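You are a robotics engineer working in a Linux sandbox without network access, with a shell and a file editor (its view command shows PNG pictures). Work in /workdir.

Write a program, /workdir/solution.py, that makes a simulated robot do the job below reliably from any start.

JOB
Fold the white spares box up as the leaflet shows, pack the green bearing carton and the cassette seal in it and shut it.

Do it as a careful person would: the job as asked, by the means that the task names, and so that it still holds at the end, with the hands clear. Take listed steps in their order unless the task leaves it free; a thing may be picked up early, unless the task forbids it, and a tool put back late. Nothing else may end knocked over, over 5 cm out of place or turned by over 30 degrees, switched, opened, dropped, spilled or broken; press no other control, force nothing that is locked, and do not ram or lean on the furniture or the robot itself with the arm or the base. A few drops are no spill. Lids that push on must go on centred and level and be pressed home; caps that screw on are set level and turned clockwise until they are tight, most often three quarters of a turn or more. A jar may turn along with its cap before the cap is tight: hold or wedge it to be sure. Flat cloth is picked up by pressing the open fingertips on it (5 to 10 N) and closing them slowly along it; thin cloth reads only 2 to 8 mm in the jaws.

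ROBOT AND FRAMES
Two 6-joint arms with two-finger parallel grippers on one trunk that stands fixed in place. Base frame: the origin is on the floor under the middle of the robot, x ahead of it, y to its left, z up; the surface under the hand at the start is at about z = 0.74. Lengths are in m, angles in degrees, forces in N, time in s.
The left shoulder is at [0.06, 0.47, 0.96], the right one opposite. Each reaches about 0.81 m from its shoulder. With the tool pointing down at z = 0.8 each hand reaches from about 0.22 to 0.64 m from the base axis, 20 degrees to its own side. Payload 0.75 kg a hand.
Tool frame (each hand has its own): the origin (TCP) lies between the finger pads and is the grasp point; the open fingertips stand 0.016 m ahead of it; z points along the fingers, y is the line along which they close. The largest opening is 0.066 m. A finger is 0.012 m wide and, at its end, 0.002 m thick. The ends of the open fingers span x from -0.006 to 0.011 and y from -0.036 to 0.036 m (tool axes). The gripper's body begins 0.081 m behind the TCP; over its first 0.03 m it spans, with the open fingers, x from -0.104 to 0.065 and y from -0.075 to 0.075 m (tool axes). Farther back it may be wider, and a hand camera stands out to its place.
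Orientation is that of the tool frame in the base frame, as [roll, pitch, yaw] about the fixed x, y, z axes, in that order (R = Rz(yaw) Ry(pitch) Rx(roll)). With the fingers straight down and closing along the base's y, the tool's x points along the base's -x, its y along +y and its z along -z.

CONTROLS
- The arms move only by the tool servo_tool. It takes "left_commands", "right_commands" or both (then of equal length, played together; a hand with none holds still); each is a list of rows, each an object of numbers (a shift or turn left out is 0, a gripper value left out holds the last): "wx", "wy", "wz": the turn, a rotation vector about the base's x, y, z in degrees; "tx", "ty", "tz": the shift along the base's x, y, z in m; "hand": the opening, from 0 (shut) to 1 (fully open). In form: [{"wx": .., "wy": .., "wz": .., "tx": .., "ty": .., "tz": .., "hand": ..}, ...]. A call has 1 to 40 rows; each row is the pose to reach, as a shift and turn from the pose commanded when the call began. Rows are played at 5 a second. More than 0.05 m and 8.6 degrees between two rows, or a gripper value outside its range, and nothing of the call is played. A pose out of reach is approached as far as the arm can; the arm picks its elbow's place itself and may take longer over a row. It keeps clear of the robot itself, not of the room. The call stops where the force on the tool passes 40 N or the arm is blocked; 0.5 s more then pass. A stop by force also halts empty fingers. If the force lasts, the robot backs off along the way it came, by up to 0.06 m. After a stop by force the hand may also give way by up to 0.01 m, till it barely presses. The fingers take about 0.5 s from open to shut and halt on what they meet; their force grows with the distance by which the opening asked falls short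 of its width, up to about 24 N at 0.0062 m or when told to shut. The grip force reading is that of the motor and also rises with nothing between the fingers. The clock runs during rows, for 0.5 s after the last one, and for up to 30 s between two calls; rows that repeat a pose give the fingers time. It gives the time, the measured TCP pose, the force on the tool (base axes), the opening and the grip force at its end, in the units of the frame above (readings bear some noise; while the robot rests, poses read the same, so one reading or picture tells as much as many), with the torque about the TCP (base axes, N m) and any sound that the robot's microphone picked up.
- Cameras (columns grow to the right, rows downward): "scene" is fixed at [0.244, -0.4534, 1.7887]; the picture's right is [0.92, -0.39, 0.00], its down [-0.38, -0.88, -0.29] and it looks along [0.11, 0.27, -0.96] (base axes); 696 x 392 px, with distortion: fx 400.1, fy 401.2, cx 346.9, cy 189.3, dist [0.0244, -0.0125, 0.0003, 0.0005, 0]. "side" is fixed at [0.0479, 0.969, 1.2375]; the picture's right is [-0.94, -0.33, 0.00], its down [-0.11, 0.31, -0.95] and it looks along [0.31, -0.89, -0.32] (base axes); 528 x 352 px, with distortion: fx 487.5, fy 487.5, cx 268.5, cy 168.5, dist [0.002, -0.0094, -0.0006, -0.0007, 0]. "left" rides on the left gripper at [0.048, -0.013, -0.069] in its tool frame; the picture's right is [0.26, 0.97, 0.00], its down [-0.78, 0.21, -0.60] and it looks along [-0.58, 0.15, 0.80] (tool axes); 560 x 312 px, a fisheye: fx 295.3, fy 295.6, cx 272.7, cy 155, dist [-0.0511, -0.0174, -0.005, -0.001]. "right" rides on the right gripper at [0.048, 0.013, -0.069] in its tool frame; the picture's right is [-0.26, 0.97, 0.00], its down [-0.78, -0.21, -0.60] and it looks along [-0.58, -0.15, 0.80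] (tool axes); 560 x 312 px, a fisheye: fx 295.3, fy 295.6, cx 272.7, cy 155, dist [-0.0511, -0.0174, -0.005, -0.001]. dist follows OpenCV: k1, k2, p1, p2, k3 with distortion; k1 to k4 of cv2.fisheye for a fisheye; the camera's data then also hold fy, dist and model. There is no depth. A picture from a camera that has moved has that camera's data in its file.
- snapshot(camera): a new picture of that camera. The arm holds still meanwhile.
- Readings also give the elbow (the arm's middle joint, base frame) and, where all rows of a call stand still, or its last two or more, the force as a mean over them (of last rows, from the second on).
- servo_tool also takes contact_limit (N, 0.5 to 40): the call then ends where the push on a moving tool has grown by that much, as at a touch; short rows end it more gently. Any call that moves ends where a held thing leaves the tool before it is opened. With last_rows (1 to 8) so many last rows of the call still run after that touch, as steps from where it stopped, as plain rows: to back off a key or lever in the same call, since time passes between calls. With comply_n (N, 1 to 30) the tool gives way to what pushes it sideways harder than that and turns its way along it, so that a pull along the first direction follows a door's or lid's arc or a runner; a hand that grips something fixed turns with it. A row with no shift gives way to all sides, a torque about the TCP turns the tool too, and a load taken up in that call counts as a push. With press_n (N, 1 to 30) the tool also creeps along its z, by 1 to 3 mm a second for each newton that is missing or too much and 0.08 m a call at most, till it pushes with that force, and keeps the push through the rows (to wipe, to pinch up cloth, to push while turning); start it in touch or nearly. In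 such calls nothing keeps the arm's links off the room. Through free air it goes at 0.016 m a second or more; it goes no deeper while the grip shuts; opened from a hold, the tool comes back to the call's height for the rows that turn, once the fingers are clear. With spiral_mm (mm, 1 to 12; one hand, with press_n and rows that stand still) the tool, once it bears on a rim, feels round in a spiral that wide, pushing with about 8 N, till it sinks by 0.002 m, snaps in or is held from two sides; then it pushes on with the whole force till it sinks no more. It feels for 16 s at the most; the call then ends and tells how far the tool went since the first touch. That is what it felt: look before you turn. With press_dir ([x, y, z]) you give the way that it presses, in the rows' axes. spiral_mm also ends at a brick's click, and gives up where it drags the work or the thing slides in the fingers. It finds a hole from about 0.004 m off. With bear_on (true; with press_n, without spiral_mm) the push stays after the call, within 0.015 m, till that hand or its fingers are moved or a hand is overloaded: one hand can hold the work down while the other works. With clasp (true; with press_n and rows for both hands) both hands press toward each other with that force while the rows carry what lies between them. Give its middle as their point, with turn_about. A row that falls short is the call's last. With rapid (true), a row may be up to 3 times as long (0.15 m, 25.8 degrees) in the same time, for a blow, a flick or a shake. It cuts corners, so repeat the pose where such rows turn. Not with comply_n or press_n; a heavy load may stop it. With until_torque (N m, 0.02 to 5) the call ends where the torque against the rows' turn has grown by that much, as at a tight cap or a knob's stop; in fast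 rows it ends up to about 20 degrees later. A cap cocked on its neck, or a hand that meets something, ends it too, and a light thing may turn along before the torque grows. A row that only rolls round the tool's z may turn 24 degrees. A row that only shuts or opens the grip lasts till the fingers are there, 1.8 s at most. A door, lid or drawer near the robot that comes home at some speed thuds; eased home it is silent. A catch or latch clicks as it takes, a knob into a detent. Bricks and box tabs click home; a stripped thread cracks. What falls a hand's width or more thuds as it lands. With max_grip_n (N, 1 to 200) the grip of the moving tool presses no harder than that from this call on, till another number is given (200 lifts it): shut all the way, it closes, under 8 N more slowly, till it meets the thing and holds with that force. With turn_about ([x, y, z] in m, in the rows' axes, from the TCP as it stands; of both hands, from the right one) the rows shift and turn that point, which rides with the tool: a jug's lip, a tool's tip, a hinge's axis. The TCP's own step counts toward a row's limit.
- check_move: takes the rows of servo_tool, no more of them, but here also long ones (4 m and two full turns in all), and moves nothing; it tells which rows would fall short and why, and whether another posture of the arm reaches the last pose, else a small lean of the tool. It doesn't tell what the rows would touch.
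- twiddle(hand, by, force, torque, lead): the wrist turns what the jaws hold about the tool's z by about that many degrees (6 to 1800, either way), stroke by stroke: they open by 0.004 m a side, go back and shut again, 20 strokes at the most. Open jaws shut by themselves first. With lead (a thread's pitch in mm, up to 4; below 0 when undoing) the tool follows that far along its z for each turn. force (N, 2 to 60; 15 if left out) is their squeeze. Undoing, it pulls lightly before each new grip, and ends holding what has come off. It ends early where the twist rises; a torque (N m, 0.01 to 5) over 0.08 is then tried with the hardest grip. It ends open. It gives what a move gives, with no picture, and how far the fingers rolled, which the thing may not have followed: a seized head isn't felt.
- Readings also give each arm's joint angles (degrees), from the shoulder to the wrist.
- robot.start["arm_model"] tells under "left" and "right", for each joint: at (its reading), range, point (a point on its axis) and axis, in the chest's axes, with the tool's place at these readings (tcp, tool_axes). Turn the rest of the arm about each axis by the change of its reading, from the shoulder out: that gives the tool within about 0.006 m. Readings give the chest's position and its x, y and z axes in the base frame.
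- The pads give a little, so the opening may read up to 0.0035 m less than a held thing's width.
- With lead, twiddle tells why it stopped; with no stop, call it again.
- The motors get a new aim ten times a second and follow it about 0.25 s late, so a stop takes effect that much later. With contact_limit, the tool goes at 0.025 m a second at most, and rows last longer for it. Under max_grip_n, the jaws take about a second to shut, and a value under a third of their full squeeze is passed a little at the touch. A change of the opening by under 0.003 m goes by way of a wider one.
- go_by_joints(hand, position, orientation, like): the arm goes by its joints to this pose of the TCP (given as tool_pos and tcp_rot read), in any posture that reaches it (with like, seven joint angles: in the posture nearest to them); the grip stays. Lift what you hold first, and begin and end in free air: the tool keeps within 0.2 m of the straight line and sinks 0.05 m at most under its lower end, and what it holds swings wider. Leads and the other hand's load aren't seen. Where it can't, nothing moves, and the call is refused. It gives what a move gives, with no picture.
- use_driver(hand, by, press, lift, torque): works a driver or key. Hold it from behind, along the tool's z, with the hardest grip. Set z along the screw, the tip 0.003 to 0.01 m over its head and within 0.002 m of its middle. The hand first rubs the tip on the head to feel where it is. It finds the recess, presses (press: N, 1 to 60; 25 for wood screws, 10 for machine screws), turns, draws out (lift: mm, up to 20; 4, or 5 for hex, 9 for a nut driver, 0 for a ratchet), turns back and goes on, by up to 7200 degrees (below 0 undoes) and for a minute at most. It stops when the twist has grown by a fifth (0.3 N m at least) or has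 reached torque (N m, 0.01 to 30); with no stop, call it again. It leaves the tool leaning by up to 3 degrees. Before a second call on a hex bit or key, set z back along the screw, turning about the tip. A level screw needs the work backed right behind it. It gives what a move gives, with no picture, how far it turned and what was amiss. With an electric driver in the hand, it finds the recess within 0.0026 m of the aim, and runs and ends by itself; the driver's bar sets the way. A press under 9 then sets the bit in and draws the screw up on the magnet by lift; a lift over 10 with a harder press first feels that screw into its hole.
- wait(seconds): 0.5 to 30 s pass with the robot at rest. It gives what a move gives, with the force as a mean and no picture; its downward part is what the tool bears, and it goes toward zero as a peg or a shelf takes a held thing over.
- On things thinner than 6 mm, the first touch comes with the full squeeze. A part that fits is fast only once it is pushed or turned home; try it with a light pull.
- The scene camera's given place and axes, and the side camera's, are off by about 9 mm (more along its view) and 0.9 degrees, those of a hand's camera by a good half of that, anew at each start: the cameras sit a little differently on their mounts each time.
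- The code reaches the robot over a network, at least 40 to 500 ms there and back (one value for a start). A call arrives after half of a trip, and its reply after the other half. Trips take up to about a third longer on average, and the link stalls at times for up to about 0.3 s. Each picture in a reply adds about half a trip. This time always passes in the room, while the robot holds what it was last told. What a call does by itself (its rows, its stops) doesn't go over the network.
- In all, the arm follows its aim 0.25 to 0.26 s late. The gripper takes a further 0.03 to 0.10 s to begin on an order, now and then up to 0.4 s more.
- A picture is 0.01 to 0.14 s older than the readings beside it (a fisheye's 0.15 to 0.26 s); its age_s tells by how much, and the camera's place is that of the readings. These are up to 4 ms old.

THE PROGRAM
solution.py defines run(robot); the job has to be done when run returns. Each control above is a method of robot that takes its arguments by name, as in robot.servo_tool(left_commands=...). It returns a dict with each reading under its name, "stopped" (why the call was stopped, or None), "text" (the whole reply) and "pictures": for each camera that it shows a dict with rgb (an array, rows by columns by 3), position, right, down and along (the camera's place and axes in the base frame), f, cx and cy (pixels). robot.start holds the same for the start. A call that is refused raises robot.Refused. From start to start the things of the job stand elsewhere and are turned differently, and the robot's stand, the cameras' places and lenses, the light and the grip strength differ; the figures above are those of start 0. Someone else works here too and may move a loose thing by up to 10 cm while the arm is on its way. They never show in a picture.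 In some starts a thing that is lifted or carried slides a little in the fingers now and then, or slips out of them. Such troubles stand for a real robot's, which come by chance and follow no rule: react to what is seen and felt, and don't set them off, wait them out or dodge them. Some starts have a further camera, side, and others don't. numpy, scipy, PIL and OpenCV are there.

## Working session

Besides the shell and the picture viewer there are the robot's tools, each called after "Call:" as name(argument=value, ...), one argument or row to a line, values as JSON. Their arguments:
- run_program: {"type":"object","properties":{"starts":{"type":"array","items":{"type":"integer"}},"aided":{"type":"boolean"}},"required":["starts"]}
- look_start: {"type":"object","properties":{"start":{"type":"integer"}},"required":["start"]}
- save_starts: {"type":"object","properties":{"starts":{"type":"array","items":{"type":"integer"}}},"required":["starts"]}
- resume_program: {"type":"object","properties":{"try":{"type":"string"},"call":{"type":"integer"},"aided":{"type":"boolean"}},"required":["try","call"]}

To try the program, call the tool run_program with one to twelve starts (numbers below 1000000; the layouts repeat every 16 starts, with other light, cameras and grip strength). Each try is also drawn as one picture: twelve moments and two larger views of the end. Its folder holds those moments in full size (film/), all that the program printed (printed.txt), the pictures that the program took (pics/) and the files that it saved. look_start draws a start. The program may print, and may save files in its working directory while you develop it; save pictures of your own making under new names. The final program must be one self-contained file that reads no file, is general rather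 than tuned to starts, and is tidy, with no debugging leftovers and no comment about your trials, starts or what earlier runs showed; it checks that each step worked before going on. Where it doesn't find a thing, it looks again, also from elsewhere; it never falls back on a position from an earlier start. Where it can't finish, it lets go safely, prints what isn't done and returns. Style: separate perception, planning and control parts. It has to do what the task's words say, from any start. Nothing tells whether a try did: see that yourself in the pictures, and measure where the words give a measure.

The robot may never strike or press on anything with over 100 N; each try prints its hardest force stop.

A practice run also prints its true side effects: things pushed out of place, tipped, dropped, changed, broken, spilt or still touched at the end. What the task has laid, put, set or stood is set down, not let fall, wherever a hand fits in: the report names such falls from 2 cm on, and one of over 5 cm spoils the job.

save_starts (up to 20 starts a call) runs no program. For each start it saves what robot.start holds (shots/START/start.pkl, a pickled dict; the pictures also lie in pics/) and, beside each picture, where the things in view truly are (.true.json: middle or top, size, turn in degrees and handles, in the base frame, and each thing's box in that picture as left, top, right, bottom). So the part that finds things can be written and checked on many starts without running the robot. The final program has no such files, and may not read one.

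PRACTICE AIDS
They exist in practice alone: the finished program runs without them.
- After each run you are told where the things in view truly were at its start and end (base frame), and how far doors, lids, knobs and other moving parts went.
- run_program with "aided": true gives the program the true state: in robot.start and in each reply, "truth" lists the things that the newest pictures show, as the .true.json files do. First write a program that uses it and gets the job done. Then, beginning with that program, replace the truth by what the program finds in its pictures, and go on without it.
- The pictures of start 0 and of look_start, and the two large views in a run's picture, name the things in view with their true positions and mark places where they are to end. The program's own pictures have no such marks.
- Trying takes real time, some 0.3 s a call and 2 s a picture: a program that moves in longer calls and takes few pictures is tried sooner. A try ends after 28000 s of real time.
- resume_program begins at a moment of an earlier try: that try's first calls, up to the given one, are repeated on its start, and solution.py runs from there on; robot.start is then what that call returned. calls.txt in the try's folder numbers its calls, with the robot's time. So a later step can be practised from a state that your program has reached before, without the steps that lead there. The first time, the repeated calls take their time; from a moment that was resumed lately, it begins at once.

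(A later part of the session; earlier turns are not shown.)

View /workdir/tmp/ov.png

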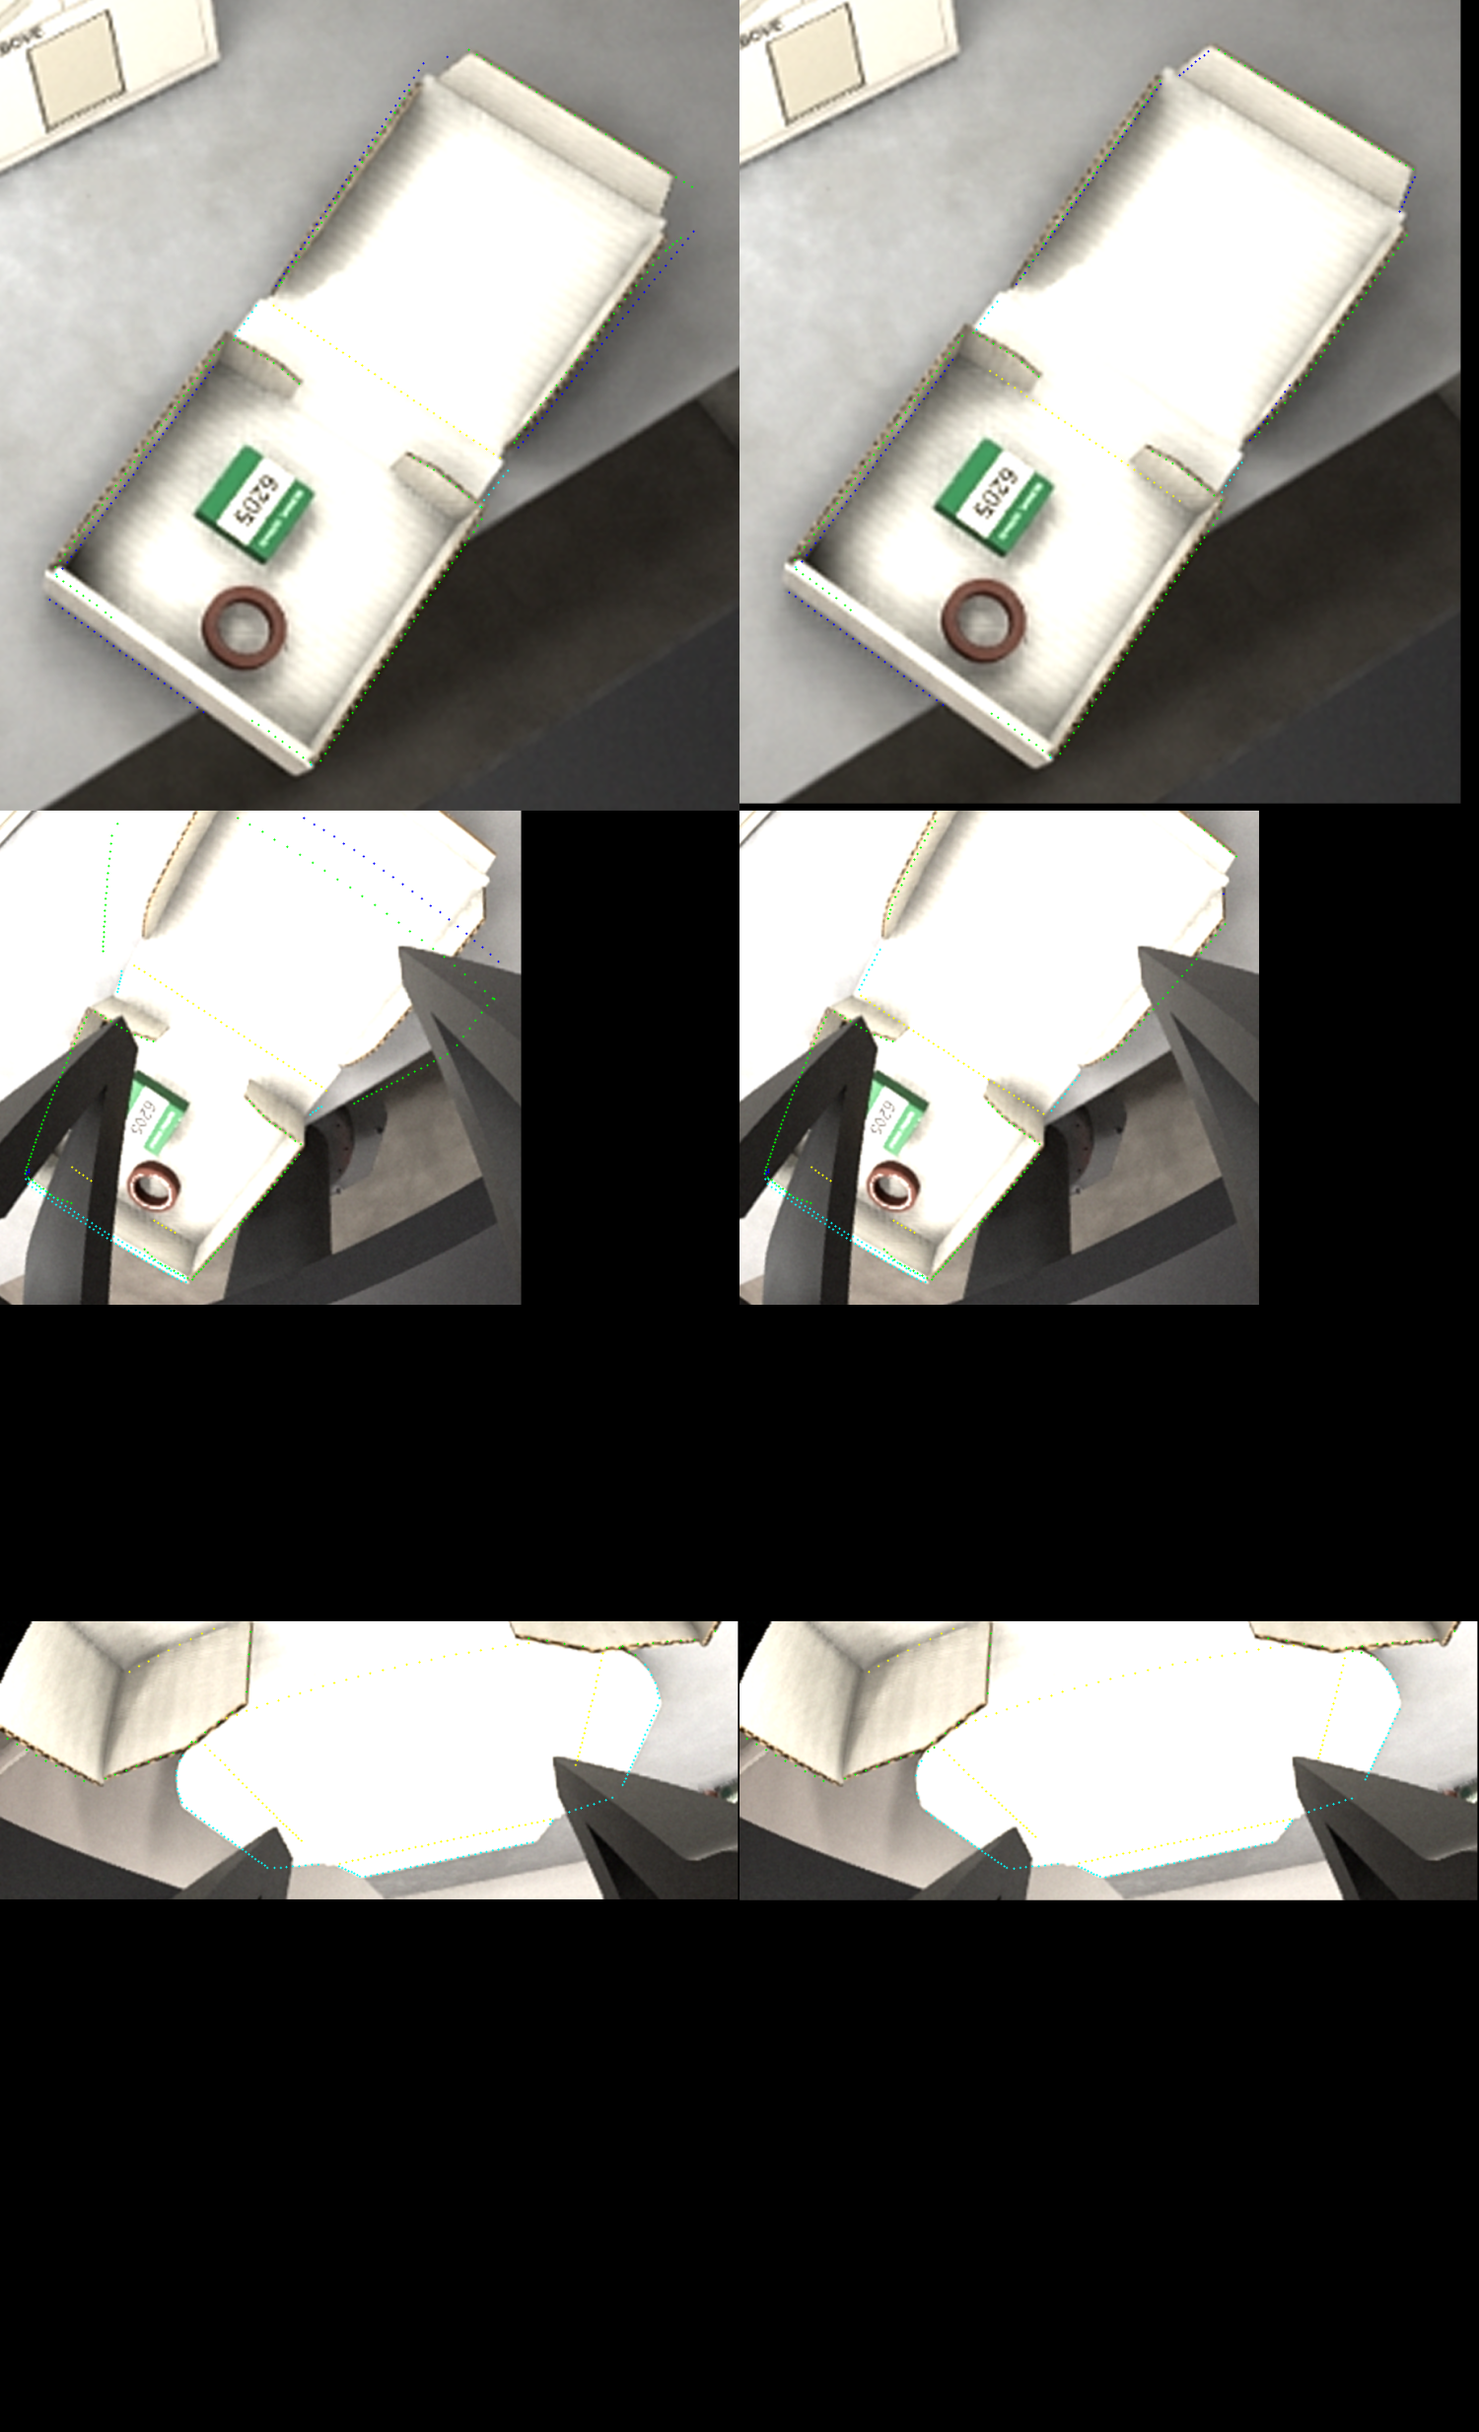

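```bash
cd /workdir; cat dev/c_percept.py
```

```text
# ======================================================================================
# Perception: one filter holds the box's place and folds, and the errors of arms and cameras
# ======================================================================================

FAST = 0.1
PLACE = [0, 1, 5]
# What an edge of the card looks like: a brown cut face, a bright or a warm face before the table, a scored line.
RIDGE, BRIGHT, WARM, GROOVE = range(4)


def profiles(image, pixels, normal, offsets):
    spots = pixels[:, None] + normal[:, None] * offsets[None, :, None]
    return map_coordinates(image, [spots[..., 1], spots[..., 0]], order=1, mode="constant", cval=np.nan)


def peaks(score, offsets):
    """Offset and height of the best inner peak in each row; height 0 where there is none."""
    with np.errstate(invalid="ignore"):
        inner = (score[:, 1:-1] >= score[:, :-2]) & (score[:, 1:-1] >= score[:, 2:])
    k = np.where(inner, score[:, 1:-1], 0).argmax(1)
    row = np.arange(len(score))
    a, b, c = (np.nan_to_num(score[row, k + i]) for i in range(3))
    fine = np.clip((a - c) / (2 * (a - 2 * b + c) - 1e-9), -0.5, 0.5)
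    return offsets[k + 1] + fine * (offsets[1] - offsets[0]), np.where(inner[row, k], b, 0)


def strength(camera, pixels, normal, mark, reach):
    """Offsets across each edge, and how clearly its mark shows there (1: beyond doubt)."""
    far, near = (10, 4) if camera.fisheye else (5, 3)
    offsets = np.arange(-np.ceil(2 * reach) - 10, np.ceil(2 * reach) + 11) / 2
    score = np.zeros((len(mark), len(offsets) - 20))
    for kind in range(4):
        rows = mark == kind
        line = profiles(camera.warm if kind in (RIDGE, WARM) else camera.light, pixels[rows], normal[rows], offsets)

        def at(step):
            return line[:, 10 + step:len(offsets) - 10 + step]

        score[rows] = ((at(0) - np.maximum(at(-far), at(far))) / (0.10 if camera.fisheye else 0.04) if kind == RIDGE else
                       (at(-2) - at(2)) / 0.17 if kind == BRIGHT else
                       (at(-near) - at(near)) / 0.035 if kind == WARM else
                       (np.minimum(at(-6), at(6)) - at(0)) / 0.045)
    return offsets[10:-10], score


def share(edges, crease=None):
    """Of the edge points that should show, all or those that turn with a crease, the share that do."""
    index, agree = edges
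    agree = agree if crease is None else agree[F_MOVED_BY[crease][index]]
    return agree.sum() / (len(agree) + 2)


def top_view(camera, image, z, cell=0.004):
    """A picture redrawn on the level plane at height z, with the x and y of its rows and columns."""
    xs, ys = np.arange(0.1, 0.9, cell), np.arange(-0.85, 0.6, cell)
    pixels = camera.project(np.stack([*np.meshgrid(xs, ys, indexing="ij"), np.full((len(xs), len(ys)), z)], -1))
    return map_coordinates(image, [pixels[..., 1], pixels[..., 0]], order=1, cval=np.nan), xs, ys


def find_table_edge(camera):
    """The x of the table's near edge: where the dark gap before it ends."""
    top, xs, ys = top_view(camera, camera.light, TABLE_Z)
    level = np.array([np.nanmedian(np.r_[row[(ys > -0.7) & (ys < 0.35)], 0]) for row in top])
    rise = np.minimum(level[4:], np.percentile(level[(xs > 0.4) & (xs < 0.65)], 20)) - level[:-4]
    return xs[2:-2][np.argmax(rise * (xs[2:-2] > 0.21) * (xs[2:-2] < 0.42))]


def find_tray(camera):
    """Middle, heading and half sizes of the blue tray, or None."""
    top, xs, ys = top_view(camera, camera.tints[..., 2] - camera.tints[..., 1], TABLE_Z + 0.008)
    blue = (np.nan_to_num(top) > 0.35) & (xs < 0.78)[:, None] & (ys > -0.4)
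    count, labels, stats, _ = cv2.connectedComponentsWithStats(blue.astype(np.uint8))
    if count < 2 or stats[1:, 4].max() < 200:
        return None
    rows, columns = np.nonzero(labels == 1 + stats[1:, 4].argmax())
    middle, size, heading = cv2.minAreaRect(np.c_[xs[rows], ys[columns]].astype(np.float32))
    return np.array([*middle, TABLE_Z]), heading, np.array([size[0] / 2 + 0.003, size[1] / 2 + 0.003, 0.013])


class Item:
    """A thing to be packed: a square or a ring-shaped prism of one colour, lying flat."""

    FOOT = TABLE_Z + 0.0035

    def __init__(self, name, size, height, square):
        self.name, self.size, self.height, self.square = name, size, height, square
        self.place, self.handled = None, False
        turns = np.arange(45, 360, 90) * RAD if square else np.arange(0, 360, 15) * RAD
        self.outline = np.c_[np.cos(turns), np.sin(turns), 0 * turns] * size / 2 * (2 ** 0.5 if square else 1)

    def block(self):
        return np.array([*self.place[:2], self.FOOT]), self.place[2], np.array([self.size / 2, self.size / 2, self.height])

    def likeness(self, camera):
        """For each pixel: 1 where it has the item's colour, -1 where it cannot be the item, between where it may."""
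        red, _, blue = np.moveaxis(camera.tints, 2, 0)
        bright = np.clip((camera.light - np.nanmedian(camera.light)) / 0.3, -1, 1)
        green, brown = np.minimum(-red - 0.08, -blue - 0.02) / 0.06, (red - 0.08 - 0.06 * np.maximum(bright, 0)) / 0.08
        own, other = np.clip([green, brown] if self.square else [brown, green], 0, 1)
        other = np.maximum(other, np.clip((blue - 0.3) / 0.2, 0, 1))
        grey = 0.3 * bright if self.square else -0.4 - 0.6 * bright
        return np.nan_to_num(own + (1 - own) * (grey * (1 - other) - other))

    def cover(self, camera, place, corner, shape, grow=1.0):
        """The item's silhouette in a window of the picture."""
        def filled(scale, levels):
            points = np.vstack([scale * self.outline @ rot_z(place[2]).T + [*place[:2], self.FOOT + z] for z in levels])
            hull = cv2.convexHull((16 * (camera.project(points) - corner)).astype(np.int32))
            return cv2.fillConvexPoly(np.zeros(shape, np.uint8), hull, 255, cv2.LINE_AA, 4) / 255

        mask = filled(grow, (0, self.height))
        return mask if self.square or grow > 1 else mask * (1 - filled(0.66, [0]) * filled(0.66, [self.height]))

    def find(self, camera, limits, within=np.inf):
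        """Look for the item in a picture, between the corners `limits` and no farther than `within` from its last
        place; say whether it shows."""
        like, best = self.likeness(camera), (0.35, None)
        blobs = cv2.morphologyEx((like > 0.5).astype(np.uint8), cv2.MORPH_OPEN, np.ones((4, 4) if camera.fisheye else (2, 2)))
        count, _, stats, middles = cv2.connectedComponentsWithStats(blobs)
        for k in 1 + np.argsort(-stats[1:, 4])[:40]:
            spot = camera.on_plane(middles[k:k + 1], self.FOOT + self.height)[0]
            span = self.size * camera.focal[0] / np.linalg.norm(spot - camera.place)
            if not ((limits[0] < spot[:2]) & (spot[:2] < limits[1])).all() or not 0.03 < stats[k, 4] / span ** 2 < 1.6:
                continue
            if self.place is not None and np.linalg.norm(spot[:2] - self.place[:2]) > within:
                continue
            corner = np.maximum(middles[k] - 1.5 * span, 0).astype(int)
            window = like[corner[1]:corner[1] + int(3 * span), corner[0]:corner[0] + int(3 * span)]

            def match(place):
                return (self.cover(camera, place, corner, window.shape) * window).sum()

            moves = np.array([move for move in product((0, -1, 1), (0, -1, 1), (0, -1, 1) if self.square else (0,))])
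            place = np.array([*spot[:2], 0.0])
            for step, twist in ((0.012, 30), (0.008, 20), (0.005, 10), (0.003, 6), (0.002, 4), (0.001, 2), (0.0006, 1)):
                place = max(place + moves * [step, step, twist], key=match)
            inside, around = (self.cover(camera, place, corner, window.shape, grow) for grow in (1.0, 1.5))
            stray = ((window > 0.5) * (around - inside)).sum()
            shown = (cv2.dilate(window, np.ones((3, 3))) * inside).sum()
            best = max(best, ((shown - stray) / inside.sum(), place), key=lambda entry: entry[0])
        self.quality = best[0]
        if best[1] is not None:
            self.place = best[1]
        return best[1] is not None


class Tracker:
    """An iterated Kalman filter on picture edges. Lengths in m, angles in degrees."""

    def __init__(self, arms):
        self.arms, self.casts = arms, {}
        blocks = [("box", [1, 1, 3e-4, 0.05, 0.05, 90]), ("scene", [0.008] * 2 + [0.012] + [0.7] * 3),
                  ("scene jitter", [3e-4] * 3 + [0.01] * 3)] + [(name, [0.3]) for name in CREASES]
        for hand in HANDS:
            blocks += [(hand + " joints", [0.8, 0.8, 0.8, 2.5, 2.5, 2.5]), (hand + " tool", [0.002] * 3),
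                       (hand + " mount", [0.005] * 3 + [0.4] * 3), (hand + " local", [0.0012] * 3 + [0.2] * 3)]
        ends = np.cumsum([len(sigma) for _, sigma in blocks])
        self.at = {name: np.arange(end - len(sigma), end) for (name, sigma), end in zip(blocks, ends)}
        self.sigma = np.concatenate([sigma for _, sigma in blocks])
        self.reset()

    def reset(self):
        self.x, self.P = np.zeros(len(self.sigma)), np.diag(self.sigma ** 2)
        self.x[2] = TABLE_Z + CARD / 2
        self.seen_from = {hand: (np.zeros(3), np.eye(3)) for hand in HANDS}
        self.table_edge = 0.0

    def __getitem__(self, name):
        return self.x[self.at[name]]

    def angle(self, crease):
        return float(self[crease][0])

    def spread(self, name):
        return np.sqrt(np.diag(self.P)[self.at[name]])

    def forget(self, index, value, sigma):
        self.x[index] = value
        self.P[index, :] = self.P[:, index] = 0
        self.P[index, index] = np.square(sigma)

    def expect(self, crease, angle, sigma):
        self.forget(self.at[crease], angle, sigma)

    def lively(self):
        """The creases that are folded and not held fast."""
        return [name for name in CREASES if abs(self.angle(name)) > 8 and self.spread(name)[0] > FAST]

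    def loosen(self, shift, twist, bend=0.0):
        """The box may have slid, and its folded creases may have crept."""
        folded = [self.at[name][0] for name in self.lively()]
        self.P[PLACE, PLACE] += np.square([shift, shift, twist])
        self.P[folded, folded] += bend ** 2

    def box_frame(self):
        x = self["box"]
        return from_rotvec([x[3], x[4], 0]) @ rot_z(x[5]), x[:3]

    def frames(self, **changed):
        return panel_frames({**{name: self.angle(name) for name in CREASES}, **changed}, *self.box_frame())

    # ---- arms and cameras

    def kinship(self, hand, tcp, R):
        """How much of the error found in the hand's last picture holds at this pose."""
        tcp0, R0 = self.seen_from[hand]
        return np.exp(-np.linalg.norm(tcp - tcp0) / 0.25 - np.linalg.norm(R - R0) / 2.5)

    def tool_pose(self, hand, q):
        tcp, R, _, _ = self.arms[hand].kin.forward(q + self[hand + " joints"])
        local = self[hand + " local"] * self.kinship(hand, *self.arms[hand].kin.forward(q)[:2])
        return tcp + R @ self[hand + " tool"] + local[:3], from_rotvec(local[3:]) @ R

    def tip_pose(self, hand, q):
        tcp, R = self.tool_pose(hand, q)
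        return tcp + R[:, 2] * TIP_AHEAD, R

    def joints_for(self, hand, tip, R):
        kin, local = self.arms[hand].kin, np.zeros(6)
        for _ in range(2):
            plain = from_rotvec(-local[3:]) @ R
            tcp = tip - R[:, 2] * TIP_AHEAD - local[:3] - plain @ self[hand + " tool"]
            q = kin.inverse(tcp, plain) - self[hand + " joints"]
            local = self[hand + " local"] * self.kinship(hand, *kin.forward(q)[:2])
        return q

    def take_in(self, name, picture):
        """Make a camera of a new picture, and renew the part of its error that is not lasting."""
        camera = Camera(picture)
        camera.name, camera.given = name, (camera.place, camera.axes)
        if name == "scene":
            index, keep = self.at["scene jitter"], 0.0
        else:
            place, axes = camera_mount(name)
            R = camera.axes @ axes.T
            tcp = camera.place - R @ place
            camera.q, camera.width = self.arms[name].kin.inverse(tcp, R), self.arms[name].width
            index, keep = self.at[name + " local"], 0.97 * self.kinship(name, tcp, R)
            self.seen_from[name] = (tcp, R)
        self.x[index] *= keep
        self.P[index, :] *= keep
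        self.P[:, index] *= keep
        self.P[index, index] += (1 - keep ** 2) * self.sigma[index] ** 2
        self.place(camera)
        self.look_at(camera, self.hidden(camera))
        return camera

    def look_at(self, camera, hidden):
        """Work out a picture's brightness and tints, free of its camera's colour cast; NaN where it is hidden."""
        rgb = camera.rgb + 4.0
        tints = np.log(gaussian_filter(rgb, (1.2, 1.2, 0) if camera.fisheye else (0.8, 0.8, 0)))
        tints -= tints[..., 1:2]
        camera.tints = np.where(hidden[..., None], np.nan, tints - self.casts.setdefault(camera.name, np.median(tints[~hidden], 0)))
        camera.warm = camera.tints[..., 0] - camera.tints[..., 2]
        camera.plain = gaussian_filter(np.log(rgb.mean(2)), 0.7)
        camera.light = np.where(hidden, np.nan, camera.plain)

    def place(self, camera):
        """Put a camera where the filter has it; return how its shift and turn follow from the state."""
        A = np.zeros((6, len(self.x)))
        if camera.name == "scene":
            error = self["scene"] + self["scene jitter"]
            camera.place, camera.axes = camera.given[0] + error[:3], from_rotvec(error[3:]) @ camera.given[1]
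            A[:, self.at["scene"]] = A[:, self.at["scene jitter"]] = np.diag([1, 1, 1, RAD, RAD, RAD])
            return A
        hand = camera.name
        (tcp, R), (place, axes), mount = self.tool_pose(hand, camera.q), camera_mount(hand), self[hand + " mount"]
        camera.place, camera.axes = tcp + R @ (place + mount[:3]), R @ from_rotvec(mount[3:]) @ axes
        _, _, points, directions = self.arms[hand].kin.forward(camera.q + self[hand + " joints"])
        A[:, self.at[hand + " joints"]] = RAD * np.c_[np.cross(directions, camera.place - points), directions].T
        A[:3, self.at[hand + " tool"]] = A[:3, self.at[hand + " mount"][:3]] = R
        A[3:, self.at[hand + " mount"][3:]] = RAD * R
        A[:3, self.at[hand + " local"][:3]] = np.eye(3)
        A[:, self.at[hand + " local"][3:]] = RAD * np.c_[np.cross(np.eye(3), camera.place - tcp), np.eye(3)].T
        return A

    def hidden(self, camera):
        """Mask of what the robot covers in a picture, and of a fisheye's dark rim."""
        mask = np.zeros(camera.rgb.shape[:2], np.uint8)
        for hand, arm in self.arms.items():
            if hand == camera.name:
                tcp, R = self.tool_pose(hand, camera.q)
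                for side in (-1, 1):
                    hull = finger_hull(side, camera.width)
                    for k in (0, 4, 8):
                        cloud = hull[k:k + 8, None] + (hull[k:k + 8] - hull[k:k + 8, None]) * 0.5
                        pixels = camera.project(tcp + cloud.reshape(-1, 3) @ R.T)
< truncated 53 characters >convexHull(np.clip(pixels, -2e3, 2e3).astype(np.int32)), 1)
                continue
            tcp, R = self.tool_pose(hand, arm.q)
            joints = arm.kin.forward(arm.q + self[hand + " joints"])[2]
            balls = hand_balls(hand, arm.width)
            balls = [(tcp + R @ b[:3], b[3] + 0.002) for b in balls] + [
                (a + (b - a) * u, 0.04 + 0.03 * near_elbow) for a, b in (joints[1:3], joints[[3, 2]])
                for u, near_elbow in zip(np.linspace(0, 1, 13), np.linspace(0, 1, 13) ** 2)]
            for centre, radius in balls:
                sight = centre - camera.place
                if unit(sight) @ camera.axes[:, 2] > 0.3 and np.linalg.norm(sight) > 1.2 * radius:
                    u = unit(np.cross(sight, camera.axes[:, 1]))
                    a = np.linspace(0, 2 * np.pi, 12)[:, None]
                    ring = centre + radius * (np.cos(a) * u + np.sin(a) * np.cross(unit(sight), u))
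                    cv2.fillConvexPoly(mask, cv2.convexHull(camera.project(ring).astype(np.int32)), 1)
        if camera.fisheye:
            v, u = np.indices(mask.shape)
            mask[np.hypot(u - camera.centre[0], v - camera.centre[1]) > 0.9 * camera.focal[0]] = 1
        return cv2.dilate(mask, np.ones((5, 5) if camera.fisheye else (3, 3), np.uint8)) > 0

    # ---- fitting

    def fit(self, measure, reaches):
        """Update the state by `measure(reach)`: errors and their slopes in units of their scatter, and weights."""
        x0, information = self.x.copy(), np.linalg.inv(self.P)
        for reach in reaches:
            error, H, weight = measure(reach)
            step = np.zeros(len(x0))
            for _ in range(4):
                w = weight / (1 + (error - H @ step) ** 2) ** 1.5 / 4
                total = information + H.T @ (H * w[:, None])
                step = np.linalg.solve(total, H.T @ (w * error) - information @ (self.x - x0))
            self.x = self.x + step
        self.P = np.linalg.inv(total)
        return (np.abs(error - H @ step) < 2) & (weight > 0)

    def fit_fingers(self, camera):
        """Find where the hand's camera sits by the outline of the open fingers; return the share that fits."""
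        hand, rows = camera.name, []
        for s in (-1, 1):
            for a, b, n in (((4.8, -0.3, 16), (-4.8, -0.3, 16), 6), ((-4.8, -0.3, 16), (-15.6, 2.7, -14), 14),
                            ((4.8, 1.9, 16), (10.9, 14.9, -14), 14)):
                a, b, inside = (np.array([x, s * (500 * camera.width + y), z]) / 1000 for x, y, z in (a, b, (0, 5, 0)))
                rows += [(a + (b - a) * u, unit(b - a), unit(a + (b - a) * u - inside))
                         for u in (np.arange(n) + 1.2) / (n + 1.4)]
        edge = [np.array(column) for column in zip(*rows)]

        def outline():
            self.place(camera)
            tcp, R = self.tool_pose(hand, camera.q)
            points = tcp + edge[0] @ R.T
            return (R, points, *camera.normals(points, edge[1] @ R.T, edge[2] @ R.T))

        def measure(reach):
            R, points, pixels, normal = outline()
            offsets = np.arange(-reach - 1.5, reach + 1.6, 0.5)
            light = np.exp(profiles(camera.plain, pixels, normal, offsets))
            error, height = peaks((light[:, 4:] - light[:, :-4]) / light[:, :-4] ** 0.5, offsets[2:-2])
            slope, H = -camera.gradient(points, normal), np.zeros((len(points), len(self.x)))
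            H[:, self.at[hand + " mount"]] = np.c_[slope @ R, RAD * np.cross(points - camera.place, slope) @ R]
            return error / max(0.6, reach / 4), H / max(0.6, reach / 4), 1.0 * (height > 1.5)

        _, _, pixels, normal = outline()
        shifts = np.mgrid[-40:41:2, -40:41:2].reshape(2, -1).T
        dark = np.minimum(camera.plain, np.percentile(camera.plain, 8) + 0.9)
        spots = [(pixels + k * normal + shifts[:, None]).round().astype(int) for k in (5, -5)]
        outer, inner = (dark[s[..., 1].clip(0, len(dark) - 1), s[..., 0]] for s in spots)
        shift = shifts[(outer - inner).sum(1).argmax()]
        x0, information = self.x.copy(), np.linalg.inv(self.P)
        index = self.at[hand + " mount"][:3]
        slide = -(camera.axes[:, :2] @ (shift / camera.focal) * 0.095) @ self.tool_pose(hand, camera.q)[1]
        self.x[index] += slide
        self.P[index, index] += 0.004 ** 2
        share = self.fit(measure, (12, 8, 5, 3, 2)).mean()
        if share < 0.6:
            self.x, self.P = x0, np.linalg.inv(information)
        return share

    def features(self, camera, frames):
        """The points on the card's edges that a picture should show, and the mark that each should make."""
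        Rs, ts = (np.array([frame[i] for frame in frames.values()]) for i in (0, 1))
        points, tangents, outward = (np.einsum("nij,nj->ni", Rs[F_PANEL], a) for a in (F_POINT, F_TANGENT, F_NORMAL))
        points, face, parent = points + ts[F_PANEL], Rs[F_PANEL, :, 2], Rs[F_PARENT, :, 2]
        distance = np.linalg.norm(points - camera.place, axis=1)
        sight, scale = (points - camera.place) / distance[:, None], camera.focal[0] / distance
        facing = -(face * sight).sum(1)
        ridge = F_CUT & (-(outward * sight).sum(1) * CARD * scale > (1.0 if camera.fisheye else 0.55))
        flat = ~F_CUT & ((face * parent).sum(1) > 0.985)
        bent = ~F_CUT & ~flat
        outward[bent] = unit(0.2 * outward[bent] - face[bent] - parent[bent])
        points += np.where(bent[:, None], outward, face * (np.sign(facing) * ~ridge)[:, None]) * CARD / 2
        pixels, normal = camera.normals(points, tangents, outward)
        seen = (pixels > 3).all(1) & (pixels < np.array(camera.light.shape[::-1]) - 4).all(1) & (sight @ camera.axes[:, 2] > 0.4)
        seen &= (ridge | bent | (np.abs(facing) > 0.15)) & (np.abs((tangents * sight).sum(1)) < 0.85)
        k = np.nonzero(seen)[0]
        if not len(k):
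            return k, points[k], pixels[k], normal[k], k
        reach, hit = first_hit(frames, camera.place, sight[k])
        beside = camera.rays(pixels[k] + np.clip(0.003 * scale[k], 2.5, 8)[:, None] * normal[k])
        before_table = np.isinf(first_hit(frames, camera.place, beside)[0])
        on_table = camera.place[0] + beside[:, 0] * (TABLE_Z - camera.place[2]) / beside[:, 2] > self.table_edge
        lit = np.where(bent, np.any([((n * sight).sum(1) > 0) & (n[:, 2] < -0.7) for n in (face, parent)], 0),
                       face[:, 2] * np.sign(facing) > 0.7)[k]
        mark = np.select([ridge[k], flat[k], before_table & lit, before_table & on_table], [RIDGE, GROOVE, BRIGHT, WARM], -1)
        keep = (mark >= 0) & ((reach > distance[k] - 0.006) | (hit == F_PANEL[k]))
        k = k[keep]
        return k, points[k], pixels[k], normal[k], mark[keep]

    def in_pixels(self, camera, length):
        """About how many pixels a length on the box takes up."""
        distance = np.linalg.norm(self["box"][:3] - camera.place)
        return length * camera.focal[0] / (min(distance, 0.2) if camera.fisheye else distance)

    def measure_box(self, camera, reach, chosen):
        """Find each edge within `reach` of where it should be."""
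        A, frames = self.place(camera), self.frames()
        index, points, pixels, normal, mark = self.features(camera, frames)
        span = max(self.in_pixels(camera, reach), 2.5)
        offsets, score = strength(camera, pixels, normal, mark, span + 0.5)
        error, height = peaks(score * np.exp(-0.5 * (offsets / span) ** 2), offsets)
        slope = camera.gradient(points, normal)
        H = -np.c_[slope, np.cross(points - camera.place, slope)] @ A
        H[:, :6] += np.c_[slope, RAD * np.cross(points - self["box"][:3], slope)]
        for name in CREASES:
            R, t = frames[name]
            lever = np.cross(points - R @ PANELS[name].pivot - t, slope) @ (R @ PANELS[name].axis)
            H[:, self.at[name][0]] = RAD * lever * F_MOVED_BY[name][index]
        weight = np.clip(1.5 * height - 0.5, 0, 1) * np.array([1, 1, 0.5, 0.5 * (reach < 0.006)])[mark]
        clear, scatter = ~np.isnan(score[:, len(offsets) // 2]) & chosen[index], max(0.6, span / 4)
        camera.marks = index[clear], pixels[clear], mark[clear]
        return error[clear] / scatter, H[clear] / scatter, weight[clear]

    def fit_box(self, cameras, reach, without=()):
        """Fit the box to pictures; return the edge points that should show, and which of them do."""
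        chosen = ~np.any([F_MOVED_BY[name] for name in without] + [F_PANEL < 0], 0)

        def measure(reach):
            return map(np.concatenate, zip(*[self.measure_box(camera, reach, chosen) for camera in cameras]))

        agree = self.fit(measure, [r for r in np.geomspace(0.04, 0.004, 9) if r <= reach] + [0.003, 0.003])
        for camera in cameras:
            self.place(camera)
        index, mark = (np.concatenate([camera.marks[i] for camera in cameras]) for i in (0, 2))
        self.agree = agree
        return index[mark != GROOVE], agree[mark != GROOVE]

    def score(self, cameras, slack, **angles):
        """The evidence for a shape of the box: edges that show count for it, edges that are missing against it."""
        frames, total = self.frames(**angles), 0.0
        for camera in cameras:
            _, _, pixels, normal, mark = self.features(camera, frames)
            span = self.in_pixels(camera, slack)
            offsets, score = strength(camera, *(a[mark != GROOVE] for a in (pixels, normal, mark)), span)
            shown = (np.clip(score, 0, 1) * (1 - 0.4 * (offsets / (span + 0.5)) ** 2)).max(1)
            total += np.nansum(shown - 0.45)
        return total

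    def trial(self, cameras, reach, guess, without=()):
        """Fit from a guess {index in the state: value}; return score, state and edges, and change nothing."""
        kept = self.x.copy(), self.P.copy()
        self.x[list(guess)] = list(guess.values())
        edges = self.fit_box(cameras, reach, without)
        result = (self.score(cameras, 0.002), self.x, self.P, edges)
        self.x, self.P = kept
        for camera in cameras:
            self.place(camera)
        return result

    def search_table(self, camera, turns):
        """The place on the table where the box's silhouette, turned by one of `turns`, fits the scene picture best."""
        (light, xs, ys), warm = top_view(camera, camera.light, TABLE_Z), top_view(camera, camera.warm, TABLE_Z)[0]
        table = (xs > self.table_edge)[:, None] & (xs < 0.7)[:, None] & (ys > -0.7) & (ys < 0.3)
        card = (np.clip((light - np.nanpercentile(light[table], 35)) / 0.4, 0, 1) +
                np.clip((warm - np.nanpercentile(warm[table], 35)) / 0.04, 0, 1) * (xs > self.table_edge)[:, None])
        card, best = np.nan_to_num(card - 0.9).astype(np.float32), (-np.inf,)
        middle, frames, cell = self["box"][:3], self.frames(), xs[1] - xs[0]
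        for twist in turns:
            shape = np.zeros((241, 241), np.uint8)
            for name, (R, t) in frames.items():
                corners = (PANELS[name].outline @ R.T + t - middle) @ rot_z(twist).T + middle - camera.place
                shadow = camera.place + corners * ((TABLE_Z - camera.place[2]) / corners[:, 2:]) - middle
                cv2.fillConvexPoly(shape, (shadow[:, 1::-1] / cell + 120).round().astype(np.int32), 1)
            inner, outer = (change(shape, np.ones((9, 9), np.uint8)) for change in (cv2.erode, cv2.dilate))
            pattern = 2.0 * shape - 0.8 * inner - outer
            score = cv2.filter2D(card, -1, pattern.astype(np.float32), borderType=cv2.BORDER_CONSTANT)[xs < 0.64]
            i, j = np.unravel_index(score.argmax(), score.shape)
            best = max(best, (score[i, j], xs[i], ys[j], wrap(self["box"][5] + twist)))
        return np.array(best[1:])

    def find_blank(self, camera):
        """Find the table's edge and the flat blank in the scene picture; return the share of its edges that show."""
        self.table_edge = find_table_edge(camera)
        self.x[PLACE] = 0.43, -0.15, 0
        self.forget(PLACE, self.search_table(camera, np.arange(-180, 180, 3)), [0.1, 0.1, 20])
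        return share(self.fit_box([camera], 0.02))

    def search_folds(self, cameras, doubts):
        """The likeliest few sets of angles for the creases in `doubts`."""
        random, names = np.random.default_rng(0), list(doubts)
        low, intended, high = np.array(list(doubts.values()), float).T
        kept = [[self.angle(name) for name in names], intended]
        for slack, count, part in ((0.009, 18, 0.0), (0.006, 10, 0.15), (0.004, 8, 0.06)):
            shape = (count * len(names), len(names))
            samples = np.array(kept)[random.integers(len(kept), size=shape[0])]
            fresh = samples + random.normal(0, part * (high - low), shape) if part else np.where(
                random.random(shape) < 0.3 * (len(names) > 1), samples, random.uniform(low, high, shape))
            samples = np.r_[kept, np.clip(fresh, low, high)]
            scores = [self.score(cameras, slack, **dict(zip(names, sample))) for sample in samples]
            kept = samples[np.argsort(scores)[::-1][:4]]
        return [{self.at[name][0]: angle for name, angle in zip(names, sample)} for sample in kept[:3]]

    def estimate(self, cameras, doubts):
        """Find the box, and the creases in `doubts` {crease: (least, intended, most)}, in pictures, the scene's
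        first; return the edges as `fit_box` does."""
        def best_of(results):
            return max(results, key=lambda result: result[0])

        for name, (least, _, most) in doubts.items():
            self.expect(name, self.angle(name), (most - least) / 10)
        placed = self.trial(cameras[:1], 0.017, {}, doubts)
        if share(placed[3]) < 0.65:
            guess = dict(zip(PLACE, self.search_table(cameras[0], np.arange(-48, 49, 3))))
            placed = best_of([placed, self.trial(cameras[:1], 0.013, guess, doubts)])
        self.x[PLACE] = placed[1][PLACE]
        best = self.trial(cameras, 0.013 if doubts else 0.008, {})
        if doubts and min(share(best[3], name) for name in doubts) < 0.75:
            best = best_of([best] + [self.trial(cameras, 0.008, guess) for guess in self.search_folds(cameras, doubts)])
        self.x, self.P = best[1:3]
        for camera in cameras:
            self.place(camera)
        return self.recheck(cameras, best[3])

    def recheck(self, cameras, edges):
        """Where a folded crease fits badly, see whether another angle fits much better."""
        for name in self.lively():
            if share(edges, name) < 0.55:
                angles = self.angle(name) + np.arange(-21, 22, 3)
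                scores = [self.score(cameras, 0.003, **{name: angle}) for angle in angles]
                if max(scores) > scores[7] + 10:
                    self.expect(name, angles[np.argmax(scores)], 3)
                    edges = self.fit_box(cameras, 0.006)
        return edges
```

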